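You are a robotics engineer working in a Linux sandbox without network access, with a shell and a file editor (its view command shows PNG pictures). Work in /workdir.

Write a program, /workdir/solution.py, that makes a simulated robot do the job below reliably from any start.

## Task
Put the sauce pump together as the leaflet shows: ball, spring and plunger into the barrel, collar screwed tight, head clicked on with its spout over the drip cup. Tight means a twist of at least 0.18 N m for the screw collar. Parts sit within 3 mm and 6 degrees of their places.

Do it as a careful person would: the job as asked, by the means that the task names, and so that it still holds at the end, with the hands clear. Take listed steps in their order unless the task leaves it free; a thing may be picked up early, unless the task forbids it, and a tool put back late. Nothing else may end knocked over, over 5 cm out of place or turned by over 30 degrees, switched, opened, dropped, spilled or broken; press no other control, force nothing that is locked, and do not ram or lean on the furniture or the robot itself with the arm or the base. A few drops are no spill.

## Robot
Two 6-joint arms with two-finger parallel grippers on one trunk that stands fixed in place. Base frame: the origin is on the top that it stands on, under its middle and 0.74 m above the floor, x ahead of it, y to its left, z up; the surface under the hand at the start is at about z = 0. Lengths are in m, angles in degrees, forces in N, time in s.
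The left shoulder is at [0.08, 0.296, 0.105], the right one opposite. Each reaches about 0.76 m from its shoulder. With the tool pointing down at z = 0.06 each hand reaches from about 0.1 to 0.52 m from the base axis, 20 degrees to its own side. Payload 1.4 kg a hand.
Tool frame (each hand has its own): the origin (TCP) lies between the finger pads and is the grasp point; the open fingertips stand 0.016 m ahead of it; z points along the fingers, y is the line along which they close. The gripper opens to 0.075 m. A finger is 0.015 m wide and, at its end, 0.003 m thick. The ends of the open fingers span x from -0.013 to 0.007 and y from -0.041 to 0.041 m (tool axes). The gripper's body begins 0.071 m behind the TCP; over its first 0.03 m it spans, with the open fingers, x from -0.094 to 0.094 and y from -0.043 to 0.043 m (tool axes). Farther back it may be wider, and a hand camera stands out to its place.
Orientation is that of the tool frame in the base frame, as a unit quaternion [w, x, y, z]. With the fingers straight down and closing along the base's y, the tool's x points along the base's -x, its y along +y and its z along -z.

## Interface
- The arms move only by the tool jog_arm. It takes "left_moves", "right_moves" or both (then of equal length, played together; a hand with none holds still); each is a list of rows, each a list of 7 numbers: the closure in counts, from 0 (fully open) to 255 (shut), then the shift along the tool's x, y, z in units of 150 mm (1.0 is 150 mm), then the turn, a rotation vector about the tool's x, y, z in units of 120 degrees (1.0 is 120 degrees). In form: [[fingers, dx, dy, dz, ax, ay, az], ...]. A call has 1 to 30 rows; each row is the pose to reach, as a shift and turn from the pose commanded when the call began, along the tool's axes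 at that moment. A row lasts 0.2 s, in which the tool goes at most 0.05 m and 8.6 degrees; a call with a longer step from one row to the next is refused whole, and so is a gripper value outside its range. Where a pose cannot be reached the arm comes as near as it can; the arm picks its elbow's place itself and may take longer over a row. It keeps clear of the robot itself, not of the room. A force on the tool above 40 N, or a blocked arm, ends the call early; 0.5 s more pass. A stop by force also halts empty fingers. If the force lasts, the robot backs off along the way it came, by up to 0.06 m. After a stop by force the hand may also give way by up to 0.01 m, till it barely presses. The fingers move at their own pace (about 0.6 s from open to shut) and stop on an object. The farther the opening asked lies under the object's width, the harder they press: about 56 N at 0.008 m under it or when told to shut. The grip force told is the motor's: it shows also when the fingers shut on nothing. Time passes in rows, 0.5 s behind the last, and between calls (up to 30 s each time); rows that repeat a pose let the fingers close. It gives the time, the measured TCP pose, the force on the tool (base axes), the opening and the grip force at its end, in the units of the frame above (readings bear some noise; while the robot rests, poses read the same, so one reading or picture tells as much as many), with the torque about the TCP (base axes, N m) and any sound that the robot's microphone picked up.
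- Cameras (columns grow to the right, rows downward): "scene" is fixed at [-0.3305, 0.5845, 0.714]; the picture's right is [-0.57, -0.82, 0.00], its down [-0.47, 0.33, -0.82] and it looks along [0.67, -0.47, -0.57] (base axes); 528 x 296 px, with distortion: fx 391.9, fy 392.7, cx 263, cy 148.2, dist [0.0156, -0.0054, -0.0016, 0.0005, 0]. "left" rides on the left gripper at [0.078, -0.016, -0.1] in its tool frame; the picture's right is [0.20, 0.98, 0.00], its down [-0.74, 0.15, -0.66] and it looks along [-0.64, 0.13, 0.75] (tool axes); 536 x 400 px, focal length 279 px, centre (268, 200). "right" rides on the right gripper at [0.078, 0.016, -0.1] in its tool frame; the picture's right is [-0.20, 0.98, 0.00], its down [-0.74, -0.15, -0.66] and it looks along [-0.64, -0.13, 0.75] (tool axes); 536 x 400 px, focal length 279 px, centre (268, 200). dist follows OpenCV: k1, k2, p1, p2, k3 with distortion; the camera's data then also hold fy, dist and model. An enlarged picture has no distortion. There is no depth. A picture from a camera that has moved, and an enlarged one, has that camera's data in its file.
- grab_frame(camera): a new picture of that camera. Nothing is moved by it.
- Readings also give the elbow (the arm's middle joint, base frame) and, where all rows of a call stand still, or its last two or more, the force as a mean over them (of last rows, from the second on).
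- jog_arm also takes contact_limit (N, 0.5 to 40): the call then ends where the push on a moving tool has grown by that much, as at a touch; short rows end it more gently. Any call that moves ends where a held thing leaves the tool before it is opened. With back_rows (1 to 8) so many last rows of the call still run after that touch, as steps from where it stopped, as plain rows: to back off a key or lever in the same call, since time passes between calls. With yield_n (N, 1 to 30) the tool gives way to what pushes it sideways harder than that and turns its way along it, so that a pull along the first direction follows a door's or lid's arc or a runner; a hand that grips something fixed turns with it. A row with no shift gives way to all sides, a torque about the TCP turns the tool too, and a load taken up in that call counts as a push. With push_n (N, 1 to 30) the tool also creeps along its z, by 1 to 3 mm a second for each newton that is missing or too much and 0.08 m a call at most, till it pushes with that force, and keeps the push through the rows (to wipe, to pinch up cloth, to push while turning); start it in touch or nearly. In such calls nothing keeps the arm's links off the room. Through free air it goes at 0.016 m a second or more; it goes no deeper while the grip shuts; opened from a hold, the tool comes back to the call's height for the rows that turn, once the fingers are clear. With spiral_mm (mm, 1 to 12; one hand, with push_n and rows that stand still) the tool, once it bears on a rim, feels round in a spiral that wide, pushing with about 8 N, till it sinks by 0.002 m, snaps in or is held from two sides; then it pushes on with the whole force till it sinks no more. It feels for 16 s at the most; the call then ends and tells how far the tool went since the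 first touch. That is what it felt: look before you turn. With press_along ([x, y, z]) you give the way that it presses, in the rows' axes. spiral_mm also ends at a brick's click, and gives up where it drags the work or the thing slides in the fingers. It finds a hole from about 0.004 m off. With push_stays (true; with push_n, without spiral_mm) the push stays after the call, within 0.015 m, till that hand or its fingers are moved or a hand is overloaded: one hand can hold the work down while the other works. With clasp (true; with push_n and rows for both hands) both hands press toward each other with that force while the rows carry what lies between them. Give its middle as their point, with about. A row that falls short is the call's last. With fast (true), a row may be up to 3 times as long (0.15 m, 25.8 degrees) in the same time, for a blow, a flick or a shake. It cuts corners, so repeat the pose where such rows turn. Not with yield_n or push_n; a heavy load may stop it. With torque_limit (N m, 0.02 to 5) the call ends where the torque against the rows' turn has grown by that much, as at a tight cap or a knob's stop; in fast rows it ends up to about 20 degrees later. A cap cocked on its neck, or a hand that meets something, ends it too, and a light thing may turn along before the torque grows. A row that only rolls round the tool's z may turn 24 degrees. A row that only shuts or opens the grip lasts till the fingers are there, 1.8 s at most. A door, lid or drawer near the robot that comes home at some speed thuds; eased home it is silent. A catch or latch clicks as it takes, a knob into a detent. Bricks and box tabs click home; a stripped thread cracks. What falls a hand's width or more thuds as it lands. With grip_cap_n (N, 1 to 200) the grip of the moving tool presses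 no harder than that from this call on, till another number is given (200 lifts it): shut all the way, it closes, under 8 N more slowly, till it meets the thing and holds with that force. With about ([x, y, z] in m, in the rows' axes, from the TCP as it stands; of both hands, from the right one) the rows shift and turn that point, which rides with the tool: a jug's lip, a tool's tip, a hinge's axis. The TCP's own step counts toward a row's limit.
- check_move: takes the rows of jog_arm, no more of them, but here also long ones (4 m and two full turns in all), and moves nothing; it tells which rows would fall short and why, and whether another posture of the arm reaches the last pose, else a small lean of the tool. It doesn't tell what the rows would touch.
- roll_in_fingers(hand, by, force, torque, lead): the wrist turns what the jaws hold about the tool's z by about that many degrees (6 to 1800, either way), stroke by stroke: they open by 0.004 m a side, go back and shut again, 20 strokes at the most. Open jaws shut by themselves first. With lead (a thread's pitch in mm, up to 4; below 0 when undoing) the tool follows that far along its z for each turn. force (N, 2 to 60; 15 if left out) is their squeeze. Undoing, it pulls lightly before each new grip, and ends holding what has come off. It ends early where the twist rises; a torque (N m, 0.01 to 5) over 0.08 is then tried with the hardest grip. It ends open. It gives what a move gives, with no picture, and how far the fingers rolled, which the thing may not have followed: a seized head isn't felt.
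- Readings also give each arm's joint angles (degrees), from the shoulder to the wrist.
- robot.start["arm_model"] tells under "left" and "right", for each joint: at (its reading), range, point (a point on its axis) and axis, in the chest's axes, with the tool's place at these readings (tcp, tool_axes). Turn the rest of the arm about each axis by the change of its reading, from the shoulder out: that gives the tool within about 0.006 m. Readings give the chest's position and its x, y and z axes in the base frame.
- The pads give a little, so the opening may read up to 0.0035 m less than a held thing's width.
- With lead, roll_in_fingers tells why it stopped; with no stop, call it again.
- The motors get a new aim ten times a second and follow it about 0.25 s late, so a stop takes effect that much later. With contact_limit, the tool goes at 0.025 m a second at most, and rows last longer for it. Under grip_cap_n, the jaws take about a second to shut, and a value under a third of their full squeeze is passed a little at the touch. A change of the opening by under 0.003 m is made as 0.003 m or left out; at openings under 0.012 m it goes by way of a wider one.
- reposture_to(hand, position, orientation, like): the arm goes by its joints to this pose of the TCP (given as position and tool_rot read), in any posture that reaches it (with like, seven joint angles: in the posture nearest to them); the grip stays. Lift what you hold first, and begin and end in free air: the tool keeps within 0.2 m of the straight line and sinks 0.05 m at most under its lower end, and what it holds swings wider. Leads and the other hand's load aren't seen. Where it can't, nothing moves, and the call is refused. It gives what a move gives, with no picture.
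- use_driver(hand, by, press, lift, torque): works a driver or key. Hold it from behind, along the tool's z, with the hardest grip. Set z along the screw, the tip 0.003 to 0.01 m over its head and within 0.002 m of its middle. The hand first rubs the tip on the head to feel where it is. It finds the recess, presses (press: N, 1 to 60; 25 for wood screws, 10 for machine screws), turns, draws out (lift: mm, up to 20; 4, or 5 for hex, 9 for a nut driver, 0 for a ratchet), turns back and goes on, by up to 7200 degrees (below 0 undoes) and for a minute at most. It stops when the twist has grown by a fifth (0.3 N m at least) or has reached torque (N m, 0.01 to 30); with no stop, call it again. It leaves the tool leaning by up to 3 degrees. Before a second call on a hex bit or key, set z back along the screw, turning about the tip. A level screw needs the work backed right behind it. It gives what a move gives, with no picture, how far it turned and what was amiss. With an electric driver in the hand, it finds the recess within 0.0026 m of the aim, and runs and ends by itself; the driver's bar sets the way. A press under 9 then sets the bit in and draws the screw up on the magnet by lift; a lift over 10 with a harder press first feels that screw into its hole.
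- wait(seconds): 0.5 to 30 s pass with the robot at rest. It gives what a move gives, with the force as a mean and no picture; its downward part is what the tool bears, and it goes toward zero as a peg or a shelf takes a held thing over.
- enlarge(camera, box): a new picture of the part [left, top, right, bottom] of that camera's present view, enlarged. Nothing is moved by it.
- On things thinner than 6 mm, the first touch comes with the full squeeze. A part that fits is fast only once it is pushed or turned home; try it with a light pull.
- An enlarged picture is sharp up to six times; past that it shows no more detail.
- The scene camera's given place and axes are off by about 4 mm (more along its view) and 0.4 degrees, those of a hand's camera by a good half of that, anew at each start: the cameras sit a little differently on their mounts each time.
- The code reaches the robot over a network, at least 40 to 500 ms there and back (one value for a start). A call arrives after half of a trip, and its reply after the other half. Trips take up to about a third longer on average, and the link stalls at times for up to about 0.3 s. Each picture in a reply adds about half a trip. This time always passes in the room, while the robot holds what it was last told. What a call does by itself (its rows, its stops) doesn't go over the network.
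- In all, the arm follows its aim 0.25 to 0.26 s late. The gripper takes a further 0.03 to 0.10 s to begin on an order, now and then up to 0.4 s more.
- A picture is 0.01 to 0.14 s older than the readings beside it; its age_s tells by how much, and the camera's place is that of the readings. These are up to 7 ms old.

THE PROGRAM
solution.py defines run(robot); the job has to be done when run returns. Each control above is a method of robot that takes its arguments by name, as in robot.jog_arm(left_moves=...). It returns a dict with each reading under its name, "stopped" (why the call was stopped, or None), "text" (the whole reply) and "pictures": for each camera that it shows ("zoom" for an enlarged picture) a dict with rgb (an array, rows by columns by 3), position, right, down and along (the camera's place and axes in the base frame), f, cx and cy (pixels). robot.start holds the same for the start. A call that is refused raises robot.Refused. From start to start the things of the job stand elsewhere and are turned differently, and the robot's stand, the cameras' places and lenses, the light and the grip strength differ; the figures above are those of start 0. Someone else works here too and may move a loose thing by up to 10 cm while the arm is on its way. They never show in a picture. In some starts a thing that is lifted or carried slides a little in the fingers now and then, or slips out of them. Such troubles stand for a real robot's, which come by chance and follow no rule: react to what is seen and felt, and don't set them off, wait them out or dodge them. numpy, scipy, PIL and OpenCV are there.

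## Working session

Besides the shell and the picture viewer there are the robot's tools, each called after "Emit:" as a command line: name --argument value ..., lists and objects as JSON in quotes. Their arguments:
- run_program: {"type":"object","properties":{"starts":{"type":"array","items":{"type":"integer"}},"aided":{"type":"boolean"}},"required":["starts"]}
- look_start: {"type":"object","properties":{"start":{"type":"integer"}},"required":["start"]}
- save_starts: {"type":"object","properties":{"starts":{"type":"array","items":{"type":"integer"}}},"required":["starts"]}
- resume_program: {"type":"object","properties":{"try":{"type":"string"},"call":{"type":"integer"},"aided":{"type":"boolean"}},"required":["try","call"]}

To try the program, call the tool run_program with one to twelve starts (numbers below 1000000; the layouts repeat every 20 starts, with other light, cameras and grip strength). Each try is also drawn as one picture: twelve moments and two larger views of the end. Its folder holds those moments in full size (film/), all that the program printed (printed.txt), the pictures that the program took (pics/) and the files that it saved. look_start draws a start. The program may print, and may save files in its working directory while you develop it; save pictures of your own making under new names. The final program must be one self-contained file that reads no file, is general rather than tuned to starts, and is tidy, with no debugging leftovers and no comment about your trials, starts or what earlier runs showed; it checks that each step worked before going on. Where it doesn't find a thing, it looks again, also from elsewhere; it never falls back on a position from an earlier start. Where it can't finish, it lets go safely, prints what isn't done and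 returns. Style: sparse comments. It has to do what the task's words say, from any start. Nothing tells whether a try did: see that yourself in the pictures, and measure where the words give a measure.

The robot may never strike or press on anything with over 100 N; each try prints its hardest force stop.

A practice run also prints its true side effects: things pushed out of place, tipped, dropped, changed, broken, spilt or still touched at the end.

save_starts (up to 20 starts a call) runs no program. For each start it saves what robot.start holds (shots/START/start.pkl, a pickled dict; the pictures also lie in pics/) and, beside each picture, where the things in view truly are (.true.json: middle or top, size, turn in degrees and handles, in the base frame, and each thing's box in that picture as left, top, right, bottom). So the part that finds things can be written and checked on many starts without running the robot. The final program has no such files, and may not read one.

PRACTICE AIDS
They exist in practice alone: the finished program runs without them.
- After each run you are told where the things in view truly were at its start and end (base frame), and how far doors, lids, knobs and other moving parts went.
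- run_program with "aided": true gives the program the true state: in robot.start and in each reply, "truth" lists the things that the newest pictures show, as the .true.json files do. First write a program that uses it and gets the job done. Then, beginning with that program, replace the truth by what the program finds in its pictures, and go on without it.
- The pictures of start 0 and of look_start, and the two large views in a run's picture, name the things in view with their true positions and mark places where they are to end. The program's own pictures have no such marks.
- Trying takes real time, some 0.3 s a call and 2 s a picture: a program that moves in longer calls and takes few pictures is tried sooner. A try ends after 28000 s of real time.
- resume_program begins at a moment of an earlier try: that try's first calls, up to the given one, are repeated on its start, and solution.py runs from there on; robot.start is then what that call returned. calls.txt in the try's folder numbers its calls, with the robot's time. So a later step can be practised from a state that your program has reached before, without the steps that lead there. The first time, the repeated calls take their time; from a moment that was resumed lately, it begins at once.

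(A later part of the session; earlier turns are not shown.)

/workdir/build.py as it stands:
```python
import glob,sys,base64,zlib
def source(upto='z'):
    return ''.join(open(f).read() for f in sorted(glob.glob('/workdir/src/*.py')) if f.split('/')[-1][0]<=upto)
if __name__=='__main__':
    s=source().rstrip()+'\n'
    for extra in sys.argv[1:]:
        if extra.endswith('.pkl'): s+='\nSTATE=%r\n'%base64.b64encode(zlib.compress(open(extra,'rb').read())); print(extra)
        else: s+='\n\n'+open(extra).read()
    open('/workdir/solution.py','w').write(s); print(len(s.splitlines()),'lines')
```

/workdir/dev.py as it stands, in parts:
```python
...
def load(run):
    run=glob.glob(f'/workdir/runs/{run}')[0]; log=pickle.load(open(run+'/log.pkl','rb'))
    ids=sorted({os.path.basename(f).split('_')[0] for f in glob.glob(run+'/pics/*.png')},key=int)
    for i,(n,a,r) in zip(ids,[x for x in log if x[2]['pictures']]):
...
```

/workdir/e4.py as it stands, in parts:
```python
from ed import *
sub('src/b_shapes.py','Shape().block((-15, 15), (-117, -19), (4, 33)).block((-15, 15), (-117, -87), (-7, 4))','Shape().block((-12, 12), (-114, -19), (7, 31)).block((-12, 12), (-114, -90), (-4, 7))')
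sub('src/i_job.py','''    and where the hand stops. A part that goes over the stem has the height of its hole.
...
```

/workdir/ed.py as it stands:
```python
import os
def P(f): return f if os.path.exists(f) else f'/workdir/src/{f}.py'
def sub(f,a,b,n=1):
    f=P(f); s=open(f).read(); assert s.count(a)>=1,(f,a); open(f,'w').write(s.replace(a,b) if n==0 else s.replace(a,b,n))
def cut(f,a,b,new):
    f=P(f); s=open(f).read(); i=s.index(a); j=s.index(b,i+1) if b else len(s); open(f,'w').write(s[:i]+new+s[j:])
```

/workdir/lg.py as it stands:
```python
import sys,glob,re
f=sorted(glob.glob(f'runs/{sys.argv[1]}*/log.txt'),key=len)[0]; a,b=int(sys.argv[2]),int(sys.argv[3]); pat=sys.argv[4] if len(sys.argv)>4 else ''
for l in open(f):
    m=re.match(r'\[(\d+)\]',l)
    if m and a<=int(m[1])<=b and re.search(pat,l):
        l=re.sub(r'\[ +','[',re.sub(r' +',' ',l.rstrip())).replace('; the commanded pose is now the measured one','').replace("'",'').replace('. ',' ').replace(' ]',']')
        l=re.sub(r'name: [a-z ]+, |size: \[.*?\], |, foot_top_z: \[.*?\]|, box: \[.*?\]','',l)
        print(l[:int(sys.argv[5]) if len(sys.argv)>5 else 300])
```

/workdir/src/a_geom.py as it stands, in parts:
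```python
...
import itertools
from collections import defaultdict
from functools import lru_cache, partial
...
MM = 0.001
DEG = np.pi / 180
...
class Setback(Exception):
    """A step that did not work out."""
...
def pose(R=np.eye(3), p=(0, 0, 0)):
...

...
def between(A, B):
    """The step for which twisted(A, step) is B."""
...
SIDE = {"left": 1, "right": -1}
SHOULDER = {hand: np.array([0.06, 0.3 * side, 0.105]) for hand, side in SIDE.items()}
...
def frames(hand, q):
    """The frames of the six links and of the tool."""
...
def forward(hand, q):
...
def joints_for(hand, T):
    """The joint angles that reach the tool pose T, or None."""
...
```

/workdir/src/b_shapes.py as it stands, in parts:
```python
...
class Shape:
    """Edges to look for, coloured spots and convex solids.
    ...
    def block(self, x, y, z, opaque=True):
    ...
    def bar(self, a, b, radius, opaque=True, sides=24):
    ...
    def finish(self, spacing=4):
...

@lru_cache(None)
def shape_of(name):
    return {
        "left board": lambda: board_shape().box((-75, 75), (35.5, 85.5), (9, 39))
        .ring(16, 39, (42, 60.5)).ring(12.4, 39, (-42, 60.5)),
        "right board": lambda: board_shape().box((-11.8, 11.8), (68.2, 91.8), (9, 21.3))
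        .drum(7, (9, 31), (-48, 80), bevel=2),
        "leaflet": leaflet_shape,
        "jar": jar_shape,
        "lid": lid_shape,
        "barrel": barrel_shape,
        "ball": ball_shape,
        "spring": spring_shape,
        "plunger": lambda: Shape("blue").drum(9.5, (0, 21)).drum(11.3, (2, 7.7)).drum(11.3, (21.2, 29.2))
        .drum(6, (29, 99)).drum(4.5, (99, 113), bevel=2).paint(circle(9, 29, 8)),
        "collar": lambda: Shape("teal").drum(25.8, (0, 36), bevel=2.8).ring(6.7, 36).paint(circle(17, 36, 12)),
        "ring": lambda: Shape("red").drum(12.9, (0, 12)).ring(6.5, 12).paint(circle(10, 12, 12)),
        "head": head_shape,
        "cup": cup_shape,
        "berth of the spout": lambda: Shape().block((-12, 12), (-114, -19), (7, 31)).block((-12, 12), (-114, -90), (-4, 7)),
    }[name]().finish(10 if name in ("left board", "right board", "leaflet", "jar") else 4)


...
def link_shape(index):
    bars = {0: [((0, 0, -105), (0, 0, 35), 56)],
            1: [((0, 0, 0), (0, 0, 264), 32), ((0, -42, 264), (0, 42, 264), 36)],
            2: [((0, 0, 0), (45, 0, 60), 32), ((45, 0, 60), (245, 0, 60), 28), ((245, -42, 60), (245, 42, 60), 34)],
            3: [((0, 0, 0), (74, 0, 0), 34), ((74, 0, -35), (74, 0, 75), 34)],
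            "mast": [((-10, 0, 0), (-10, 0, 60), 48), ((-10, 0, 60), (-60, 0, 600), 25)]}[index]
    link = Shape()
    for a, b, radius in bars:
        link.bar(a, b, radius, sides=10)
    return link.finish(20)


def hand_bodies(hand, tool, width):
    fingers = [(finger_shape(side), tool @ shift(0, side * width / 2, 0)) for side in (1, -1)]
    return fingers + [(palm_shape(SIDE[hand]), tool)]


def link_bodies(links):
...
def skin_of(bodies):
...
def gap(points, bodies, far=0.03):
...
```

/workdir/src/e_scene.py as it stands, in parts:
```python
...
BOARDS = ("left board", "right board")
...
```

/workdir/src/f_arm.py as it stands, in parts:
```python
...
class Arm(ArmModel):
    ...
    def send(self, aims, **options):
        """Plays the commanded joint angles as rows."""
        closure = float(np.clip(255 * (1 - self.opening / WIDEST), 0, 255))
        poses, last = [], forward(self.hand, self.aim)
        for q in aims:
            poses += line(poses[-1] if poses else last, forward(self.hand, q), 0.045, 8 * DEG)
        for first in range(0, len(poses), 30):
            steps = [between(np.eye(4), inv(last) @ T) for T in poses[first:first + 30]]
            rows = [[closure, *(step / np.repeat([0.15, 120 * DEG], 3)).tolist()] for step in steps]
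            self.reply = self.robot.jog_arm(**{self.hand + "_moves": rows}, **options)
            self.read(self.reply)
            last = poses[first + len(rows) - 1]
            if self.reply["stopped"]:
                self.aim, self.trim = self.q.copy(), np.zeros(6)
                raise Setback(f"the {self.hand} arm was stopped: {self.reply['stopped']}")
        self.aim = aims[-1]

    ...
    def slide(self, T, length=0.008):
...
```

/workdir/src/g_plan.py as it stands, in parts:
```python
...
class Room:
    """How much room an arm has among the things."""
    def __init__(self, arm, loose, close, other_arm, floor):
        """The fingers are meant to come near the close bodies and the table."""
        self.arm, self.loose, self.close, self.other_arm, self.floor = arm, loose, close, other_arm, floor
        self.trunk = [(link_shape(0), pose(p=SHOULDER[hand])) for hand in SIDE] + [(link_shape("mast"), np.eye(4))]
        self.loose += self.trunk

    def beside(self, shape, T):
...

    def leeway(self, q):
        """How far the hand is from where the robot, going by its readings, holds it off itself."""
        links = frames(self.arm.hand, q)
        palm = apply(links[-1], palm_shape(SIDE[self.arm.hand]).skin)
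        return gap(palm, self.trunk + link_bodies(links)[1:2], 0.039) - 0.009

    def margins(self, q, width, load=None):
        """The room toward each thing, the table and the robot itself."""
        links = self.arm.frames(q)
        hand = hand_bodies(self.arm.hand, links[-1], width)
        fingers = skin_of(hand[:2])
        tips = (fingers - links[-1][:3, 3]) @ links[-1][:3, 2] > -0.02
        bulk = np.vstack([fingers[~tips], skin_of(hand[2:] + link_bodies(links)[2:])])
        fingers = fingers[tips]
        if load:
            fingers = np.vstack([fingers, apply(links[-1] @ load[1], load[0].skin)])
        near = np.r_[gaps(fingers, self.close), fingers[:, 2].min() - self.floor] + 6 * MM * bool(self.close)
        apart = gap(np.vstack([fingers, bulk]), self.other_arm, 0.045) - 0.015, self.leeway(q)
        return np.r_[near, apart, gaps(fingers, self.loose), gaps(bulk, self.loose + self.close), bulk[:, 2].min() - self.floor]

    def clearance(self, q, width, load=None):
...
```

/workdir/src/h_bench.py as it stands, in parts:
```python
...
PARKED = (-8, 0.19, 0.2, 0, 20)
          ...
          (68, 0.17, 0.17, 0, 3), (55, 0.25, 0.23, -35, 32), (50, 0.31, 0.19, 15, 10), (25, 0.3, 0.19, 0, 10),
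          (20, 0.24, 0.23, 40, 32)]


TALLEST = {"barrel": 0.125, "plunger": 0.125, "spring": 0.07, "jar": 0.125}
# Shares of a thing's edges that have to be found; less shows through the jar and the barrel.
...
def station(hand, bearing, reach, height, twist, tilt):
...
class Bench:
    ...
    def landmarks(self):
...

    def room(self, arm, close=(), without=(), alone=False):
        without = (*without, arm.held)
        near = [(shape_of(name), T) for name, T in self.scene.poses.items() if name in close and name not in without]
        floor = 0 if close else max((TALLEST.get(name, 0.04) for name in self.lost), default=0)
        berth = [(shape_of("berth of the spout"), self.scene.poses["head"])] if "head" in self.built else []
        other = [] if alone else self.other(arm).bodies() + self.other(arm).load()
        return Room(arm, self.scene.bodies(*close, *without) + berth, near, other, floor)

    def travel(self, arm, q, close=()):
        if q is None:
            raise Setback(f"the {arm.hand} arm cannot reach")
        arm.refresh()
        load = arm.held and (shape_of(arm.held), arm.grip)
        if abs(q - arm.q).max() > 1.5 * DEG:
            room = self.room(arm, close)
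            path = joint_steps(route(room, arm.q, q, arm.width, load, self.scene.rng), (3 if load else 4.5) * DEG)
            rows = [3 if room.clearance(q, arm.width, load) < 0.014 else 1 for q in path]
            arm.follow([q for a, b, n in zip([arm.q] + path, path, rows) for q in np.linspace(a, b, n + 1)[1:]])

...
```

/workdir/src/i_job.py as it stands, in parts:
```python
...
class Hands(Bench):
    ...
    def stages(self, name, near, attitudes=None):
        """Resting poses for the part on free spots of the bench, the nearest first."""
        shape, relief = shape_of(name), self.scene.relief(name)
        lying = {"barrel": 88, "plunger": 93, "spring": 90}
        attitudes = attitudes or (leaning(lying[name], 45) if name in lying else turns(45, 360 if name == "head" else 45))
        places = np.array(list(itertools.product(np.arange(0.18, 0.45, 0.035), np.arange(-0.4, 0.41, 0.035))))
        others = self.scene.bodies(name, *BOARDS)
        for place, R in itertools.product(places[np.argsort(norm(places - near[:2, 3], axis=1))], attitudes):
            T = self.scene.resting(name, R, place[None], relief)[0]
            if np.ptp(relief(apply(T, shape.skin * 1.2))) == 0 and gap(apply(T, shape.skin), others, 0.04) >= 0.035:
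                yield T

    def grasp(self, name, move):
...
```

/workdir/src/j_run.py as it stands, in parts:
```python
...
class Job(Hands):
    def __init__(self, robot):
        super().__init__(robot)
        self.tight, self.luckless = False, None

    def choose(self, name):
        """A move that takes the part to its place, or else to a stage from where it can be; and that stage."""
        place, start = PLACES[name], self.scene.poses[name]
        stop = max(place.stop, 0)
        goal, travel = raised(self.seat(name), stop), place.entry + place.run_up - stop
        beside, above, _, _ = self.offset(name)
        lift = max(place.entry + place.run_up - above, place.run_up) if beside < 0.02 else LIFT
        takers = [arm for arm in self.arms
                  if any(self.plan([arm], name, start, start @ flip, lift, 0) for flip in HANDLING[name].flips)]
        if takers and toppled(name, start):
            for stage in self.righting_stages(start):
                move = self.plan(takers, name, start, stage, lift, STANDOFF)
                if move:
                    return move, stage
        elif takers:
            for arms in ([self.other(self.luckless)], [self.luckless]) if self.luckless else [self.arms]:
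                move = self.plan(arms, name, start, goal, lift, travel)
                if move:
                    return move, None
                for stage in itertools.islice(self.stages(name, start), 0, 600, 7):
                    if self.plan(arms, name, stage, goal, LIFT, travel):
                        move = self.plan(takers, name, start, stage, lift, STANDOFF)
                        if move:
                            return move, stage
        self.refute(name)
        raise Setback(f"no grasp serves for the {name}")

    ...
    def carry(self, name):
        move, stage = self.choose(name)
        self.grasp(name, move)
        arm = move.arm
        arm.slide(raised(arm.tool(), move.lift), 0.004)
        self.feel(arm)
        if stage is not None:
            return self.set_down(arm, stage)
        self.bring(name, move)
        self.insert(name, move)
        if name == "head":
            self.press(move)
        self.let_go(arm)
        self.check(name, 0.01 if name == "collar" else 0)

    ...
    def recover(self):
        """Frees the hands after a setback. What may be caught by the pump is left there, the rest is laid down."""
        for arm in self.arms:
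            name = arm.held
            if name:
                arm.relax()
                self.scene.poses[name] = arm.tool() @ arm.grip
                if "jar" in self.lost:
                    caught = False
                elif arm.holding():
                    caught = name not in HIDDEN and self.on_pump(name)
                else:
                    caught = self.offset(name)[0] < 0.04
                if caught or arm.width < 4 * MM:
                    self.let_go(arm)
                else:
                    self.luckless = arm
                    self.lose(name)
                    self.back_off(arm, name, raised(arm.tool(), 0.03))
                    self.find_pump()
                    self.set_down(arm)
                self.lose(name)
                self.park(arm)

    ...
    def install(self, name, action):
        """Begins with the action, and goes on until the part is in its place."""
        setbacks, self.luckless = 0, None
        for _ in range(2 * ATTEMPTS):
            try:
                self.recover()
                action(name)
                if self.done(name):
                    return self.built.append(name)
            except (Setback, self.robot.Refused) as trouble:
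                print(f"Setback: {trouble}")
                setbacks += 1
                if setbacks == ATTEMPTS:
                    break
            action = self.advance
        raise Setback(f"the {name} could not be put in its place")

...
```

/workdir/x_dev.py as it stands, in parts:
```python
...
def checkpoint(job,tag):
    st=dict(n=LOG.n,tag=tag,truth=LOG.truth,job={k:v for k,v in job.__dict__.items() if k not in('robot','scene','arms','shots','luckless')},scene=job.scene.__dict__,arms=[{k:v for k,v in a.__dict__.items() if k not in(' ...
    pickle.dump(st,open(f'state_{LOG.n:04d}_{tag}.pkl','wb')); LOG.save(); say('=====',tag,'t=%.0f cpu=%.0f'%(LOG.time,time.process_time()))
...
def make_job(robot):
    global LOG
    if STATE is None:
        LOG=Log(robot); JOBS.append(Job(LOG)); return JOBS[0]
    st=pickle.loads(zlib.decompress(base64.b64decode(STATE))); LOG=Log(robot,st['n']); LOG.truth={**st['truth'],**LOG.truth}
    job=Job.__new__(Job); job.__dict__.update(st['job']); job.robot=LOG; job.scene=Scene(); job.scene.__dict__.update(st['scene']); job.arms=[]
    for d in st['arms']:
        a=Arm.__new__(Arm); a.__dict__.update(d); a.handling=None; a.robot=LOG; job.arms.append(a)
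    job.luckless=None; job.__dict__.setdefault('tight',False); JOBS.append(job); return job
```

```bash
cd /workdir && cat > u56.py <<'E'
import json,glob,numpy as np
for s in range(20):
    t={}
    for f in glob.glob(f'shots/{s}/**/*.true.json',recursive=True):
        j=json.load(open(f)); j=j if isinstance(j,list) else j.get('things',j.get('truth',[]))
        for x in j: t[x['name']]=x
    known=('pump','ball','ring','cup','collar','head')
    g=lambda n:(np.array(t[n].get('centre',t[n].get('top')))[:2]*1000).round().astype(int) if n in t else None
    print(s,'L',g('left pump board'),'R',g('right pump board'),t['right pump board'].get('yaw'),[(n,g(n).tolist(),(np.array(x['size'])*1000).round().astype(int).tolist(),x.get('yaw')) for n,x in t.items() if not any(k in n for k in known)])
E
python3 u56.py; grep -n "BENCH\b" src/*.py | head -4
```

```text
src/e_scene.py:7:BENCH = np.array([[0.08, -0.52], [0.54, 0.52]])
src/e_scene.py:42:    return np.clip(T[:2, 3] + [[-reach], [reach]], *BENCH)
src/e_scene.py:181:    def search(self, shots, name, area=BENCH, hints=(), count=8):
src/h_bench.py:196:        for area in (area_round(self.lost[name], 0.14), BENCH, BENCH):Traceback (most recent call last):
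  File "/workdir/u56.py", line 9, in <module>
    print(s,'L',g('left pump board'),'R',g('right pump board'),t['right pump board'].get('yaw'),[(n,g(n).tolist(),(np.array(x['size'])*1000).round().astype(int).tolist(),x.get('yaw')) for n,x in t.items() if not any(k in n for k in known)])
                                                                                                                            ~^^^^^^^^
KeyError: 'size'
```

```bash
cd /workdir && python3 - <<'E'
import json,glob,numpy as np
for s in range(20):
    t={}
    for f in glob.glob(f'shots/{s}/**/*.true.json',recursive=True):
        j=json.load(open(f)); j=j if isinstance(j,list) else j.get('things',j.get('truth',[]))
        for x in j: t[x['name']]=x
    known=('pump','ball','ring','cup','collar','head')
    g=lambda n:(np.array(t[n].get('centre',t[n].get('top')))[:3]*1000).round().astype(int) if n in t else None
    print(s,'L',g('left pump board'),'R',g('right pump board'),t['right pump board'].get('yaw'),'J',g('sauce pump jar'),[(n,g(n).tolist(),[v for k,v in x.items() if 'size' in k or 'ext' in k],x.get('yaw')) for n,x in t.items() if not any(k in n for k in known)])
E
```

```text
0 L [307 254  20] R [ 315 -140   16] -90.0 J [219  43  54] [('napkin', [399, -529, 21], [], None)]
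1 L [300 139  20] R [ 315 -243   16] -95.0 J [280 -59  54] [('napkin', [399, -629, 21], [], None)]
2 L [315 240  20] R [ 315 -140   16] -90.0 J [285  71  54] [('napkin', [399, -529, 21], [], None)]
3 L [315 140  20] R [ 315 -240   16] -90.0 J [280 -57  54] [('napkin', [399, -629, 21], [], None)]
4 L [315 140  20] R [ 318 -237   16] -96.0 J [242 -48  54] [('napkin', [399, -629, 21], [], None)]
5 L [316 239  20] R [ 315 -140   16] -90.0 J [207  50  54] [('napkin', [399, -529, 21], [], None)]
6 L [293 189  20] R [ 319 -207   16] -90.0 J [304  16  54] [('napkin', [399, -579, 21], [], None)]
7 L [273 190  20] R [ 265 -190   16] -90.0 J [214 -12  54] [('napkin', [349, -579, 21], [], None)]
8 L [315 140  20] R [ 315 -240   16] -90.0 J [319 -59  54] [('napkin', [399, -629, 21], [], None)]
9 L [263 233  20] R [ 265 -140   16] -90.0 J [269  49  54] [('napkin', [349, -529, 21], [], None)]
10 L [265 340  20] R [263 -41  16] -89.0 J [289 132  54] [('napkin', [349, -429, 21], [], None)]
11 L [315 190  20] R [ 328 -199   16] -92.0 J [317  22  54] [('napkin', [399, -579, 21], [], None)]
12 L [265 190  20] R [ 265 -190   16] -90.0 J [255   0  54] [('napkin', [349, -579, 21], [], None)]
13 L [316 242  20] R [ 315 -140   16] -90.0 J [308  53  54] [('napkin', [399, -529, 21], [], None)]
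14 L [311 245  20] R [ 315 -140   16] -90.0 J [280  48  54] [('napkin', [399, -529, 21], [], None)]
15 L [314 282  20] R [315 -90  16] -90.0 J [253 103  54] [('napkin', [399, -479, 21], [], None)]
16 L [258 296  20] R [265 -90  16] -90.0 J [276  95  54] [('napkin', [349, -479, 21], [], None)]
17 L [268 239  20] R [ 265 -140   16] -90.0 J [236  44  54] [('napkin', [349, -529, 21], [], None)]
18 L [266 340  20] R [265 -40  16] -90.0 J [250 140  54] [('napkin', [349, -429, 21], [], None)]
19 L [257 256  20] R [ 265 -140   16] -90.0 J [263  68  54] [('napkin', [349, -529, 21], [], None)]
```

```bash
cd /workdir && cat src/e_scene.py
```

```text
# ---------------------------------------------------------------- the things on the bench

BOARDS = ("left board", "right board")
PARTS = ("lid", "barrel", "ball", "spring", "plunger", "collar", "ring", "head", "cup")
RESTS = {"barrel": ("left board", (42, 60.5, 9.5), 0.05), "plunger": ("left board", (-42, 60.5, 21), 0.05),
         "ball": ("right board", (0, 80, 20), 0.4)}
BENCH = np.array([[0.08, -0.52], [0.54, 0.52]])
LOOSE = Doubt(spread(3, 2.5, 5, 5))
FLAT = Doubt(spread(3, 0.1, 0.05, 3))
ADRIFT = Doubt(spread(8, 0.1, 0.05, 3))
LEVEL = np.eye(6)[[0, 1, 5]]


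def turns(step, span=360):
    return [rz(a * DEG) for a in range(0, span, step)]


def leaning(tilt, step, span=360):
    return [R @ ry(tilt * DEG) for R in turns(step, span)]


UPRIGHT = [np.eye(3)]
ON_ITS_SIDE = [R @ rx(8.5 * DEG) @ ry(side * 81 * DEG) for R in turns(12) for side in (1, -1)]
ATTITUDES = {
    "left board": [rz(a * DEG) for a in range(-120, -59, 6)],
    "right board": [rz(a * DEG) for a in range(-120, -59, 6)],
    "leaflet": [rz(a * DEG) for a in range(-105, -74, 3)],
    "jar": turns(6),
    "lid": turns(10, 90) + [R @ S for R in leaning(9, 45) for S in turns(15, 90)],
    "barrel": UPRIGHT + leaning(21, 30) + leaning(88, 8),
    "ball": UPRIGHT,
    "spring": UPRIGHT + leaning(90, 20, 180),
    "plunger": UPRIGHT + leaning(93, 10),
    "collar": UPRIGHT + leaning(17, 45) + leaning(90, 20),
    "ring": UPRIGHT + leaning(30, 45) + leaning(90, 45, 180),
    "head": turns(10) + ON_ITS_SIDE + leaning(180, 12),
    "cup": UPRIGHT + leaning(22, 45) + leaning(100, 20),
}


def area_round(T, reach):
    return np.clip(T[:2, 3] + [[-reach], [reach]], *BENCH)


def within(area, point):
    return bool(((area[0] <= point[:2]) & (point[:2] <= area[1])).all())


def placed(edges, T):
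    return np.c_[apply(T, edges[:, :3]), edges[:, 3:6] @ T[:3, :3].T, edges[:, 6:]]


def snap(samples, shape, T, doubt, reaches):
    """Fits one thing to the nearest edges; returns its pose and the share of its edges that are there."""
    prior, moved = doubt.knowledge(shape, T), np.zeros(6)
    for reach in reaches:
        matches = [Match(image, edges, T, reach * MM) for image, edges in samples if len(edges) > 3]
        step, _ = robust_step(prior, moved, [(np.arange(6), match.slopes(T[:3, 3]), match) for match in matches])
        T, moved = twisted(T, step), moved + step
    good, seen = sum((match.tally for match in matches), np.zeros(2))
    return T, good / (seen + 8)


class Scene:
    """The poses of the things, and the fitting that keeps them up to date."""

    def __init__(self):
        self.poses, self.support, self.refuted = {}, {}, defaultdict(list)
        self.rng = np.random.default_rng(0)

    def bodies(self, *without):
        return [(shape_of(name), T) for name, T in self.poses.items() if name not in without]

    def share(self, name):
        """The share of the thing's edges that its last fit found."""
        good, seen = self.support[name]
        return good / (seen + 5)

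    def relief(self, name):
        """A function that gives the height of what the thing could lie on."""
        heights, corner = np.zeros((700, 400), np.float32), np.array([-0.1, -0.7])
        ground = [(solid, self.poses[other]) for other in (*BOARDS, "jar", "lid") if other in self.poses
                  for solid in shape_of(other).solids if solid.opaque and name in PARTS and other != name]
        for points in sorted((apply(T, solid.corners) for solid, T in ground), key=lambda points: points[:, 2].max()):
            hull = cv2.convexHull(((points[:, :2] - corner) / 0.002).round().astype(np.int32))
            cv2.fillConvexPoly(heights, hull, float(points[:, 2].max()))

        def height(points):
            cells = np.clip(((points[..., :2] - corner) / 0.002).round().astype(int), 0, (399, 699))
            return heights[cells[..., 1], cells[..., 0]]
        return height

    @staticmethod
    def resting(name, R, places, relief):
        """The poses in which the thing, turned by R, rests with its middle over the places."""
        shape = shape_of(name)
        points = shape.skin @ R.T
        points = points[points[:, 2] < points[:, 2].min() + 9 * MM]
        points = points[np.argsort(points[:, 2])][::1 + len(points) // 40]
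        places = places - (R @ shape.middle)[:2]
        heights = (relief(places[:, None] + points[:, :2]) - points[:, 2]).max(1)
        return pose(np.broadcast_to(R, (len(places), 3, 3)), np.c_[places, heights])

    def fits_in(self, name, T):
        return name not in PARTS or gap(apply(T, shape_of(name).skin), self.bodies(name), 0.005) > -4 * MM

    def polish(self, images, name, T, doubt, blurs, count=200):
        """The likeliest pose near T."""
        shape = shape_of(name)
        step = climb(lambda steps, blur: likeness(images, shape, doubt.moved(shape, T, steps), blur, 100),
                     doubt.deviation, np.array(blurs) * MM, self.rng, count)
        return doubt.moved(shape, T, step)

    def samples(self, images, name, T):
        """Each image with the edge samples that it should show of the thing at T."""
        bodies = self.bodies(name) + [(shape_of(name), T)]
        return [(image, image.visible_edges(shape_of(name), T, bodies)) for image in images]

    def best_fit(self, shape, T, doubt, samples, tries):
        """The best of many poses round T, and its share; samples is a function of the pose."""
        visible = [(image, edges[:130].astype(np.float32)) for image, edges in samples(T)]

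        def merit(steps, blur):
            poses = doubt.moved(shape, T, steps)
            return sum(image.evidence(shape, poses, blur, edges)[0] * len(edges) for image, edges in visible) / 300

        steps, starts = self.rng.normal(size=(2500, 7)) * doubt.deviation * 1.3, [np.zeros(7)]
        steps = steps[np.argsort(-merit(steps, 1.5 * MM))]
        marks = doubt.moved(shape, T, steps)[:, :3] @ np.c_[shape.edges[:8, :3], np.ones(8)].T
        while len(steps) and len(starts) <= tries:
            starts.append(steps[0] + climb(lambda more, blur: merit(steps[0] + more, blur), doubt.deviation / 3,
                                           np.array([1.5, 1, 0.7]) * MM, self.rng, 150))
            apart = abs(marks - marks[0]).max((1, 2)) > 3 * MM
            steps, marks = steps[apart], marks[apart]
        found = [snap(samples(P), shape, P, doubt, (1.5, 1, 0.7, 0.5)) for P in doubt.moved(shape, T, np.array(starts))]
        tolls = ((starts / doubt.deviation)[:, :6] ** 2).sum(1) / np.clip(sum(len(edges) for _, edges in samples(T)), 100, 500)
        return found[np.argmax([share for _, share in found] - tolls)]

    def refit(self, shots, name, doubt):
        """Fits a thing afresh round its believed pose; returns the share of its edges found."""
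        samples = partial(self.samples, [image for shot in shots for image in shot.images], name)
        self.poses[name], share = self.best_fit(shape_of(name), self.poses[name], doubt, samples, 8)
        return share

    def register(self, shot, names):
        """Moves the shot's camera so that the things meet their edges."""
        view, samples = Shape(), []
        for image in shot.images:
            edges = [placed(image.visible_edges(shape_of(name), self.poses[name], self.bodies()), self.poses[name])
                     for name in names]
            samples.append((image, self.rng.permutation(np.vstack([view.edges, *edges]))))
        view.edges = np.vstack([edges for _, edges in samples])
        if len(view.edges) > 40:
            view.middle, view.radius = view.edges[:, :3].mean(0), 0.3
            doubt = Doubt(spread(2.5, 2.5, 1, 1), pivot=shot.camera[:3, 3])
            T, _ = self.best_fit(view, np.eye(4), doubt, lambda _: samples, 4)
            shot.camera = inv(T) @ shot.camera

    def candidates(self, images, name, area, count):
        """The likeliest resting poses within the area, well apart from each other."""
        shape, relief = shape_of(name), self.relief(name)
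        step = np.clip(shape.radius / 7, 4 * MM, 12 * MM)
        places = np.stack(np.meshgrid(*(np.arange(*ends, step) for ends in np.transpose(area))), -1).reshape(-1, 2)
        poses, merits = np.zeros((0, 4, 4)), []
        for R, part in itertools.product(ATTITUDES[name], np.array_split(places, 1 + len(places) // 8000)):
            more = self.resting(name, R, part, relief)
            merits = np.r_[merits, likeness(images, shape, more, 1.2 * step, 16)]
            best = np.argsort(-merits)[:4000]
            poses, merits = np.vstack([poses, more])[best], merits[best]
        poses = poses[np.argsort(-likeness(images, shape, poses, step, 100))]
        found = []
        marks = poses[:, :3, :3] @ shape.corners[::5].T + poses[:, :3, 3:]
        marks = np.c_[marks.min(2), marks.max(2), poses[:, :3, 2] * 0.02, poses[:, :3, 1] * 0.02 * (name in ("jar", "head"))]
        while len(poses) and len(found) < count:
            if self.fits_in(name, poses[0]):
                found.append(poses[0])
            apart = abs(marks - marks[0]).max(1) > 2.2 * step
            poses, marks = poses[apart], marks[apart]
        return found

    def search(self, shots, name, area=BENCH, hints=(), count=8):
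        """The likeliest poses of the thing in the area, best first. The hints and its own rest get a head start."""
        shape, wide = shape_of(name), [shot.images[0] for shot in shots]
        images = [image for shot in shots for image in shot.images]
        doubt = Doubt(spread(3, 2.5, 6, 5), 90 if name == "spring" else 0.01) if name in PARTS else ADRIFT
        starts = [(self.polish(wide, name, T, doubt, (5, 4, 3, 2, 2, 1.5)), 0) for T in self.candidates(wide, name, area, count)]
        starts += [(T, 0.05) for T in hints if within(area, apply(T, shape.middle))]
        if name in RESTS:
            board, place, bonus = RESTS[name]
            rest = self.poses[board] @ pose(p=np.array(place) * MM)
            starts += [(rest, bonus)] * within(area, rest[:3, 3])
        found = []
        for start, bonus in starts:
            T, share = snap(self.samples(images, name, start), shape, start, doubt, (3, 2, 1.5, 1))
            doubts = sum(norm(apply(T, shape.middle) - point) < 0.02 for point in self.refuted[name])
            found.append((share + likeness(wide, shape, T[None], 1.5 * MM, 400)[0] + bonus - 0.15 * doubts, T))
        return [T for _, T in sorted(found, key=lambda item: -item[0])]

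    def adjust(self, shots, free, reaches, fixed=(), learn=False):
        """Fits the free things (name: doubt), the shots and the arms' errors to the edges in the pictures."""
        arms = list({shot.arm.hand: shot.arm for shot in shots}.values())
        sizes = [len(arm.errors) for arm in arms] + [6] * (len(shots) + len(free))
        ends = np.cumsum(sizes)
        slot = {key: np.arange(end - size, end) for key, size, end in zip([*arms, *shots, *free], sizes, ends)}
        prior = np.zeros((ends[-1], ends[-1]))
        for key, at in slot.items():
            prior[np.ix_(at, at)] = (free[key].knowledge(shape_of(key), self.poses[key]) if key in free
                                     else key.knowledge)
        moved = np.zeros(ends[-1])
        for shot in shots:
            shot.residue = between(shot.arm.true_camera(shot.reading, shot.q), shot.camera)
            moved[slot[shot]], moved[slot[shot.arm]] = shot.residue, shot.arm.errors - shot.arm.expected
        names, samples = [*free, *fixed], {}
        for round_, reach in enumerate(np.array(reaches) * MM):
            terms, tally = [], {name: np.zeros(2) for name in names}
            for shot in shots:
                chain = shot.arm.sensitivity(shot.reading, shot.q)
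                for image, name in itertools.product(shot.images, names):
                    T = self.poses[name]
                    if round_ % 3 == 0:
                        samples[image, name] = image.visible_edges(shape_of(name), T, self.bodies())
                    if len(samples[image, name]) > 3:
                        match = Match(image, samples[image, name], T, reach)
                        J = -match.slopes(shot.camera[:3, 3])
                        J, at = np.c_[J @ chain, J], np.r_[slot[shot.arm], slot[shot]]
                        if name in free:
                            J, at = np.c_[J, match.slopes(T[:3, 3])], np.r_[at, slot[name]]
                        terms.append((at, J, match))
                        tally[name] += match.tally
            step, H = robust_step(prior, moved, terms)
            moved += step
            for arm in arms:
                arm.errors = arm.errors + step[slot[arm]]
            for shot in shots:
                shot.residue = moved[slot[shot]]
                shot.place()
            for name in free:
                self.poses[name] = twisted(self.poses[name], step[slot[name]])
        self.support.update(tally)
        for arm in arms:
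            arm.refresh()
            if learn:
                arm.expected, arm.knowledge = arm.errors, inv(inv(H)[np.ix_(slot[arm], slot[arm])])

    def find_board(self, shots, name):
        """Finds a board together with the gross errors of the wrist that looks at it."""
        arm, images, shape = shots[0].arm, [shot.images[0] for shot in shots], shape_of(name)
        gross = [9, 10, 11, 18]
        effects = {shot: arm.sensitivity(shot.reading, shot.q)[:, gross].T for shot in shots}
        area = [(0.18, 0.06), (0.42, 0.42)] if name == "left board" else [(0.18, -0.38), (0.42, 0.03)]
        found = []
        for T in self.candidates(images, name, area, 3):
            def merit(steps, blur):
                def seen_from(image):
                    camera = image.shot.camera
                    return camera @ inv(twisted(camera, steps[:, 3:] @ effects[image.shot])) @ boards

                boards = twisted(T, steps[:, :3] @ LEVEL)
                return likeness(images, shape, seen_from, blur, 120)

            deviation = np.r_[0.015, 0.015, 4 * DEG, arm.DOUBT[gross] * 1.2]
            step = climb(merit, deviation, np.array([20, 16, 14, 12, 10, 8, 7, 6, 5, 4, 4]) * MM, self.rng, 600)
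            found.append((merit(step[None], 4 * MM)[0], twisted(T, step[:3] @ LEVEL), step[3:]))
        _, self.poses[name], arm.errors[gross] = max(found, key=lambda item: item[0])
        for shot in shots:
            shot.place()
        self.adjust(shots, {name: ADRIFT}, (6, 4, 3, 2, 1.5))

    def join(self, left, right):
        """Brings what the right arm sees into line with what the left arm sees."""
        pivot = pose(p=right[0].arm.first_place)

        def merit(steps, blur):
            moves = twisted(pivot, steps @ LEVEL) @ inv(pivot)
            views = [(right, "jar", inv(moves)), (right, "left board", inv(moves)), (left, "right board", moves)]
            return sum(likeness([shot.images[0] for shot in shots], shape_of(name), move @ self.poses[name], blur, 150)
                       for shots, name, move in views)

        step = climb(merit, np.array([0.008, 0.008, 1.2 * DEG]), np.array([8, 7, 6, 5, 4, 3, 3]) * MM, self.rng) @ LEVEL
        right[0].arm.errors[16:] += step
        self.poses["right board"] = twisted(pivot, step) @ inv(pivot) @ self.poses["right board"]
        for shot in right:
            shot.place()

    def calibrate(self, shots):
        """Finds the boards, the jar and the leaflet, and the errors of both arms."""
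        left, right = ([shot for shot in shots if shot.arm.hand == hand] for hand in SIDE)
        for own in (left, right):
            own[0].arm.fit_mount(own)
            for shot in own:
                shot.place()
            own[0].arm.fit_grey(own)
            self.find_board(own, own[0].arm.hand + " board")
        self.poses["jar"] = self.search(left, "jar", [(0.15, -0.15), (0.4, 0.2)])[0]
        self.adjust(left, {"left board": FLAT, "jar": FLAT}, (4, 3, 2, 1.5))
        self.join(left, right)
        self.adjust(shots, dict.fromkeys(self.poses, FLAT), (4, 3, 2, 1.5, 1, 1))
        self.poses["leaflet"] = self.search(left, "leaflet", [(0.46, 0.1), (0.66, 0.5)], count=14)[0]
```

```bash
cd /workdir && cat > u57.py <<'E'
from dev import *
rows=[];tags=[]
for d in sorted(glob.glob('runs/02[4-8]_*')):
    try: log=pickle.load(open(d+'/log.pkl','rb'))
    except Exception: continue
    for i,(n,a,r) in enumerate(log):
        if n=='jog_arm' and 'aim' in a and 'left_position' in r and not r['stopped']:
            h='left' if 'left_moves' in a else 'right'
            w,x,y,z=r[h+'_tool_rot']; T=pose(Rotation.from_quat([x,y,z,w]).as_matrix(),r[h+'_position']); q=joints_for(h,T)
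            e=between(T,forward(h,a['aim'])); F=norm(r[h+'_wrist_force'])
            rows.append((abs(np.degrees(a['aim']-q)).max(),norm(e[:3])*1000,norm(e[3:])/DEG,F)); tags.append((d[5:],i))
R=np.array(rows)
for lo,hi in ((0,3),(3,6),(6,10),(10,15),(15,25),(25,50)):
    m=(R[:,3]>=lo)&(R[:,3]<hi); print(lo,hi,m.sum(),np.percentile(R[m,:3],[50,95,99,100],axis=0).T.round(1).tolist())
last=None
for t,r in zip(tags,R):
    if r[0]>4+0.6*r[3] and (not last or t[0]!=last[0] or t[1]>last[1]+12): print(t,r.round(1))
    if r[0]>4+0.6*r[3]: last=t
E
python3 u57.py
```

```text
0 3 8338 [[0.7, 1.5, 2.8, 133.0], [3.0, 9.3, 16.3, 277.2], [0.7, 1.7, 3.9, 133.1]]
3 6 3203 [[0.8, 2.2, 3.0, 25.2], [3.2, 15.9, 18.9, 42.8], [0.8, 3.5, 4.5, 21.0]]
6 10 306 [[1.6, 4.0, 6.6, 11.8], [8.6, 34.9, 49.9, 74.2], [1.2, 8.5, 11.5, 17.1]]
10 15 41 [[6.3, 11.9, 12.8, 12.9], [50.0, 76.6, 86.1, 87.8], [12.6, 18.3, 20.1, 20.8]]
15 25 32 [[8.3, 11.0, 12.3, 12.9], [63.3, 84.2, 95.9, 98.6], [16.3, 20.8, 22.7, 23.1]]
25 50 15 [[3.7, 6.5, 7.1, 7.3], [28.5, 52.6, 73.4, 78.6], [5.0, 9.5, 12.8, 13.7]]
('024_start23', 284) [12.9 61.8 13.5 12. ]
('024_start28', 126) [11.8 70.2 16.2  6.6]
('024_start29', 637) [ 65.4 236.2  22.4   1.6]
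('026_start51', 202) [5.5 7.8 3.3 2.1]
('027_start20', 616) [20.8 28.3 15.7  1.5]
('027_start24', 623) [14.5 24.2  9.9  3.2]
('027_start32', 615) [23.2 60.3 20.4  1.4]
('027_start33', 629) [15.6 43.1 10.1  1.9]
('027_start35', 240) [26.7 31.7 20.5  1.5]
('028_start26', 685) [ 73.2 245.3  19.7   1.8]
('028_start49', 783) [43.5 15.8 26.   2.2]
('028_start50', 659) [36.8 33.9 19.3  1.2]
('028_start50', 780) [25.2 19.3 21.   3.4]
```

```bash
cd /workdir && python3 - <<'E'
from ed import *
sub('b_shapes','''            3: [((0, 0, 0), (74, 0, 0), 34), ((74, 0, -35), (74, 0, 75), 34)],
            "mast": [((-10, 0, 0), (-10, 0, 60), 48), ((-10, 0, 60), (-60, 0, 600), 25)]}[index]
''','''            3: [((0, 0, 0), (74, 0, 0), 34), ((74, 0, -35), (74, 0, 75), 34)]}[index]
''')
sub('b_shapes','''def hand_bodies(hand''','''@lru_cache(None)
def trunk_shape():
    trunk = Shape().bar((-10, 0, 0), (-10, 0, 60), 50, sides=10).bar((-10, 0, 60), (-60, 0, 600), 27, sides=10)
    for y in (300, -300):
        trunk.bar((60, y, 0), (60, y, 140), 56, sides=10).block((21, 99), (y - 103, y + 103), (0, 53))
    return trunk.finish(50)


def hand_bodies(hand''')
sub('b_shapes','''    }[name]().finish(10 if name in ("left board", "right board", "leaflet", "jar") else 4)''','''        "far bench": lambda: Shape().block((280, 600), (-130, 300), (0, 75)),
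    }[name]().finish(10 if name in ("left board", "right board", "leaflet", "jar", "far bench") else 4)''')
sub('g_plan','''        self.arm, self.loose, self.close, self.other_arm, self.floor = arm, loose, close, other_arm, floor
        self.trunk = [(link_shape(0), pose(p=SHOULDER[hand])) for hand in SIDE] + [(link_shape("mast"), np.eye(4))]
        self.loose += self.trunk
''','''        self.trunk = [(trunk_shape(), np.eye(4))]
        self.arm, self.loose, self.close, self.other_arm, self.floor = arm, loose + self.trunk, close, other_arm, floor
''')
cut('g_plan','    def leeway(self, q):','    def margins(','''    def leeway(self, q, width):
        """How far the hand is from where the robot holds it off itself, and the wrist from the shoulder's axis."""
        links = frames(self.arm.hand, q)
        bodies = link_bodies(links)
        hand = skin_of(hand_bodies(self.arm.hand, links[-1], width) + bodies[3:])
        outward = (links[4][:3, 3] - links[0][:3, 3]) @ links[0][:3, 0]
        return min(gap(hand, self.trunk + bodies[1:2], 0.039) - 0.009, outward - 0.045)

''')
sub('g_plan','self.leeway(q)','self.leeway(q, width)')
sub('f_arm','''            if self.reply["stopped"]:
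                self.aim, self.trim = self.q.copy(), np.zeros(6)
                raise Setback(f"the {self.hand} arm was stopped: {self.reply['stopped']}")
''','''            stalled = abs(joints_for(self.hand, last) - self.q).max() > (7 + norm(self.force)) * DEG
            if self.reply["stopped"] or stalled:
                self.aim, self.trim = self.q.copy(), np.zeros(6)
                raise Setback(f"the {self.hand} arm fell short: {self.reply['stopped'] or 'it is in its own way'}")
''')
sub('h_bench','''    def room(self, arm, close=(), without=(), alone=False):
        without = (*without, arm.held)
''','''    def berths(self):
        return [(shape_of(BERTHS[name]), self.scene.poses[name]) for name in self.landmarks() if name in BERTHS]

    def room(self, arm, close=(), without=(), alone=False):
        """The arm's room; it is alone when the other one is parked."""
        without, other = (*without, arm.held), self.other(arm)
''')
sub('h_bench','''        berth = [(shape_of("berth of the spout"), self.scene.poses["head"])] if "head" in self.built else []
        other = [] if alone else self.other(arm).bodies() + self.other(arm).load()
        return Room(arm, self.scene.bodies(*close, *without) + berth, near, other, floor)
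''','''        other_arm = other.bodies(station(other.hand, *PARKED)) if alone else other.bodies() + other.load()
        return Room(arm, self.scene.bodies(*close, *without) + self.berths(), near, other_arm, floor)
''')
sub('h_bench','''            room = self.room(arm, close)
            path =''','''            room = self.room(arm, close)
            if room.clearance(q, arm.width) < -4 * MM:
                raise Setback(f"there is no room for the {arm.hand} arm")
            path =''')
sub('h_bench','''          (20, 0.24, 0.23, 40, 32)]


TALLEST''','''          (20, 0.24, 0.23, 40, 32)]
# Space that is kept free: low over the bench beyond the boards, and round the fitted head's spout.
BERTHS = {"right board": "far bench", "head": "berth of the spout"}
TALLEST''')
sub('i_job','others = self.scene.bodies(name, *BOARDS)','others = self.scene.bodies(name, *BOARDS) + self.berths()')
sub('j_run','self.tight, self.luckless = False, None','self.tight, self.mishaps = False, Counter()')
sub('j_run','''            for arms in ([self.other(self.luckless)], [self.luckless]) if self.luckless else [self.arms]:
''','''            luckier, other = sorted(self.arms, key=lambda arm: self.mishaps[arm])
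            for arms in [self.arms] if self.mishaps[other] < self.mishaps[luckier] + 2 else [[luckier], [other]]:
''')
sub('j_run','''        self.grasp(name, move)
        arm = move.arm
        arm.slide(raised''','''        arm = move.arm
        try:
            self.grasp(name, move)
        except Setback:
            self.mishaps[arm] += 1
            raise
        arm.slide(raised''')
sub('j_run','self.luckless = arm','self.mishaps[arm] += 2')
sub('j_run','setbacks, self.luckless = 0, None','setbacks, self.mishaps = 0, Counter()')
sub('a_geom','import defaultdict','import Counter, defaultdict')
E
sed -i "s/'luckless'/'mishaps'/; s/job.luckless=None/job.mishaps=Counter()/" x_dev.py; grep -n luckless *.py src/*.py | grep -v solution; cat u33.py; python3 lg.py 028_start47 590 602 | cut -c1-200;  python3 lg.py 028_start49 598 607 | cut -c1-200; python3 lg.py 028_start49 645 652 | cut -c1-200
```

```text
e10.py:28:sub('x_dev.py',"job.__dict__.setdefault('lost',{});","job.luckless=None;")
e9.py:43:        for arms in ([self.other(self.luckless)], [self.luckless]) if self.luckless else [self.arms]:
e9.py:65:''','''        self.tight, self.luckless = False, None
e9.py:70:                    self.luckless = arm
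e9.py:73:''','''        setbacks, self.luckless = 0, None
e9.py:77:''','''                    self.luckless = arm
e9.py:80:sub('x_dev.py',"k not in('robot','scene','arms','shots')","k not in('robot','scene','arms','shots','luckless')")
u33.py:4:    j=load_state(f[5:]); name=sys.argv[2]; t=time.process_time(); j.luckless={'n':None,'l':j.arms[0],'r':j.arms[1]}[luck]
u41.py:2:j=load_state('024_start51/state_*_ring.pkl'); j.luckless=None; rng=np.random.default_rng(int(sys.argv[1])); sc=j.scene; relief=sc.relief('head')
from dev import *
for f in sorted(glob.glob('runs/'+sys.argv[1])):
  for luck in sys.argv[3]:
    j=load_state(f[5:]); name=sys.argv[2]; t=time.process_time(); j.luckless={'n':None,'l':j.arms[0],'r':j.arms[1]}[luck]
    try: m,stage=j.choose(name)
    except Setback as e: print(f[5:28],luck,e,'%.1fs'%(time.process_time()-t)); continue
    print(f[5:28],luck,'staged' if stage is not None else 'direct',f"{m.arm.hand} cost {m.cost:.1f} tilt {np.degrees(np.arccos(-m.take[2,2])):.0f} lift {m.lift*1000:.0f}",'%.1fs'%(time.process_time()-t))
[590] register r 1.8mm 0.26deg [56 -4 -9 77 26 -40.]
[592] register l 1.5mm 0.45deg [-59 -23 -4 79 -5 8.]
[592] adjust [r, l] jar s0.76/33 d[0.1 -0.1 0] err[0.9 0.2 0.8] tilt 0.2/0 | lid s0.93/101 d[0.1 0 -0] err[-0 0.4 1] tilt 0.1/0 | barrel s0.00/0 d[0 0 0.] err[-0.2 0.4 1.9] tilt 0.1/0 | plunger s0.79/
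[592] > line_up head
[593] r 2 at [176.3 -9.5 262.9] F [-0.7 -0.4 -2.8] M [0.1 -0.4 -0.2] w 36.2 g 52
[594] r 2 at [175.5 -8.9 258.1] F [2.4 2.2 2.6] M [-0.7 0.1 -0.1] w 36.2 g 52
[595] r 1 at [174.7 -10.6 255.5] F [2.1 1 2] M [-0.4 0.5 0.6] w 36.2 g 52
[595] miss [1.3 0.1 -0.9] [-0.2 0.3 -0.4]
[596] r 1 at [175.4 -10.8 252.1] F [1.9 2.1 2.7] M [-0.6 0.5 -0.4] w 36.2 g 52
[596] miss [0.5 0.3 -0.1] [-0.2 0.2 -0.1]
[597] r 1 at [175.9 -10.4 249.8] F [1.5 1.5 2.2] M [-0.4 0.4 -0.4] w 36.2 g 52
[597] miss [0.1 -0.1 -0.2] [-0.2 0.2 -0.1]
[599] register r 0.7mm 0.18deg [57 -2 -8 77 27 -47.]
[601] register l 0.7mm 0.15deg [-59 -23 -4 79 -5 8.]
[601] adjust [r, l] jar s0.82/33 d[-0.1 -0.1 0] err[0.7 0.1 0.8] tilt 0.2/0 | lid s0.93/119 d[0 -0 0.] err[-0.1 0.3 1] tilt 0.1/0 | barrel s0.00/0 d[0 0 0.] err[-0.2 0.4 1.9] tilt 0.1/0 | plunger s0.8
[601] !! line_up head the right arm cannot reach
[601] !! carry head the right arm cannot reach
[602] r 2 at [173.9 -9.8 249.7] F [1.9 0.6 0] M [0.2 0.5 0.1] w 36.2 g 52
[598] l 2 at [246.5 -241.7 62.1] F [0.7 -1.3 0.1] M [0 0.5 0.1] w 60.2 g 0
[600] register l 2.5mm 0.87deg [-65 52 -42 50 -34 49.]
[600] adjust [l] head s0.87/536 d[0 -0.2 -0] err[0.7 -2.6 0.8] tilt 2.7/2
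[601] l 2 at [247.6 -243.9 57.5] F [-1.4 1 -0.3] M [0.1 -0.9 0.5] w 60.2 g 0
[602] l 2 at [247 -242.6 38.2] F [4.3 -5.4 0.9] M [0.4 -0.6 -0.3] w 60.2 g 0
[603] l 1 at [246.8 -242.8 31.4] F [1.8 -2.5 1.1] M [-0.1 0 0] w 60.2 g 0
[603] miss [-0 -1.3 7] [-0.7 -0.6 -0.3]
[604] l 1 at [247.3 -244.1 30.4] F [3.8 -5.6 0.2] M [0.5 0 0.1] w 60.2 g 0
[604] miss [-0.6 0.1 3.2] [-0.3 -0.4 -0.2]
[605] l 1 at [246.4 -243.5 28] F [1.4 -2.6 0.2] M [0.5 0.2 -0.2] w 60.2 g 0
[605] miss [0.3 -0.5 1.7] [-0.4 -0.6 -0.1]
[606] l 1 at [246.5 -243.7 27.1] F [1.4 -1.3 -0.8] M [-0.2 -0.2 0.2] w 60.2 g 0
[606] miss [0.2 -0.3 -0.5] [-0.2 -0.3 0]
[607] l 2 at [247.1 -244.4 27.1] F [0.1 -0.4 -0.4] M [0.1 0.1 -0.1] w 36.0 g 45 {grip_cap_n: 50}
[607] < grasp head (left, cost 3.3 tilt 45)
[607] !! carry head the left arm cannot reach
[645] r 12 at [216.2 -179.2 81.5] F [0.2 0 -1.2] M [0.2 0.5 0.1] w 36.0 g 45
[647] r 52 at [315.1 39.1 261.9] F [-2.8 -2.1 -3.8] M [-0.7 -0.4 -0.3] w 36.0 g 45
[648] l 22 at [176.4 80.6 274] F [1.5 1.2 -3.8] M [-0.5 0.3 -0.8] w 74.9 g 0
[650] register r 1.8mm 0.43deg [42 24 -41 82 41 -48.]
[652] register l 1.9mm 0.06deg [-73 -16 -4 80 24 -40.]
[652] adjust [r, l] jar s0.81/31 d[-0 -0.1 0] err[1.4 -0.1 0.6] tilt 0.0/0 | lid s0.95/112 d[0 -0 0.] err[2.2 0.1 0.8] tilt 0.1/0 | barrel s0.19/5 d[0.1 0.1 0] err[2.6 -2.2 1.6] tilt 0.5/0 | plunger s
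[652] > line_up head
[652] !! line_up head the right arm cannot reach
[652] !! carry head the right arm cannot reach
```

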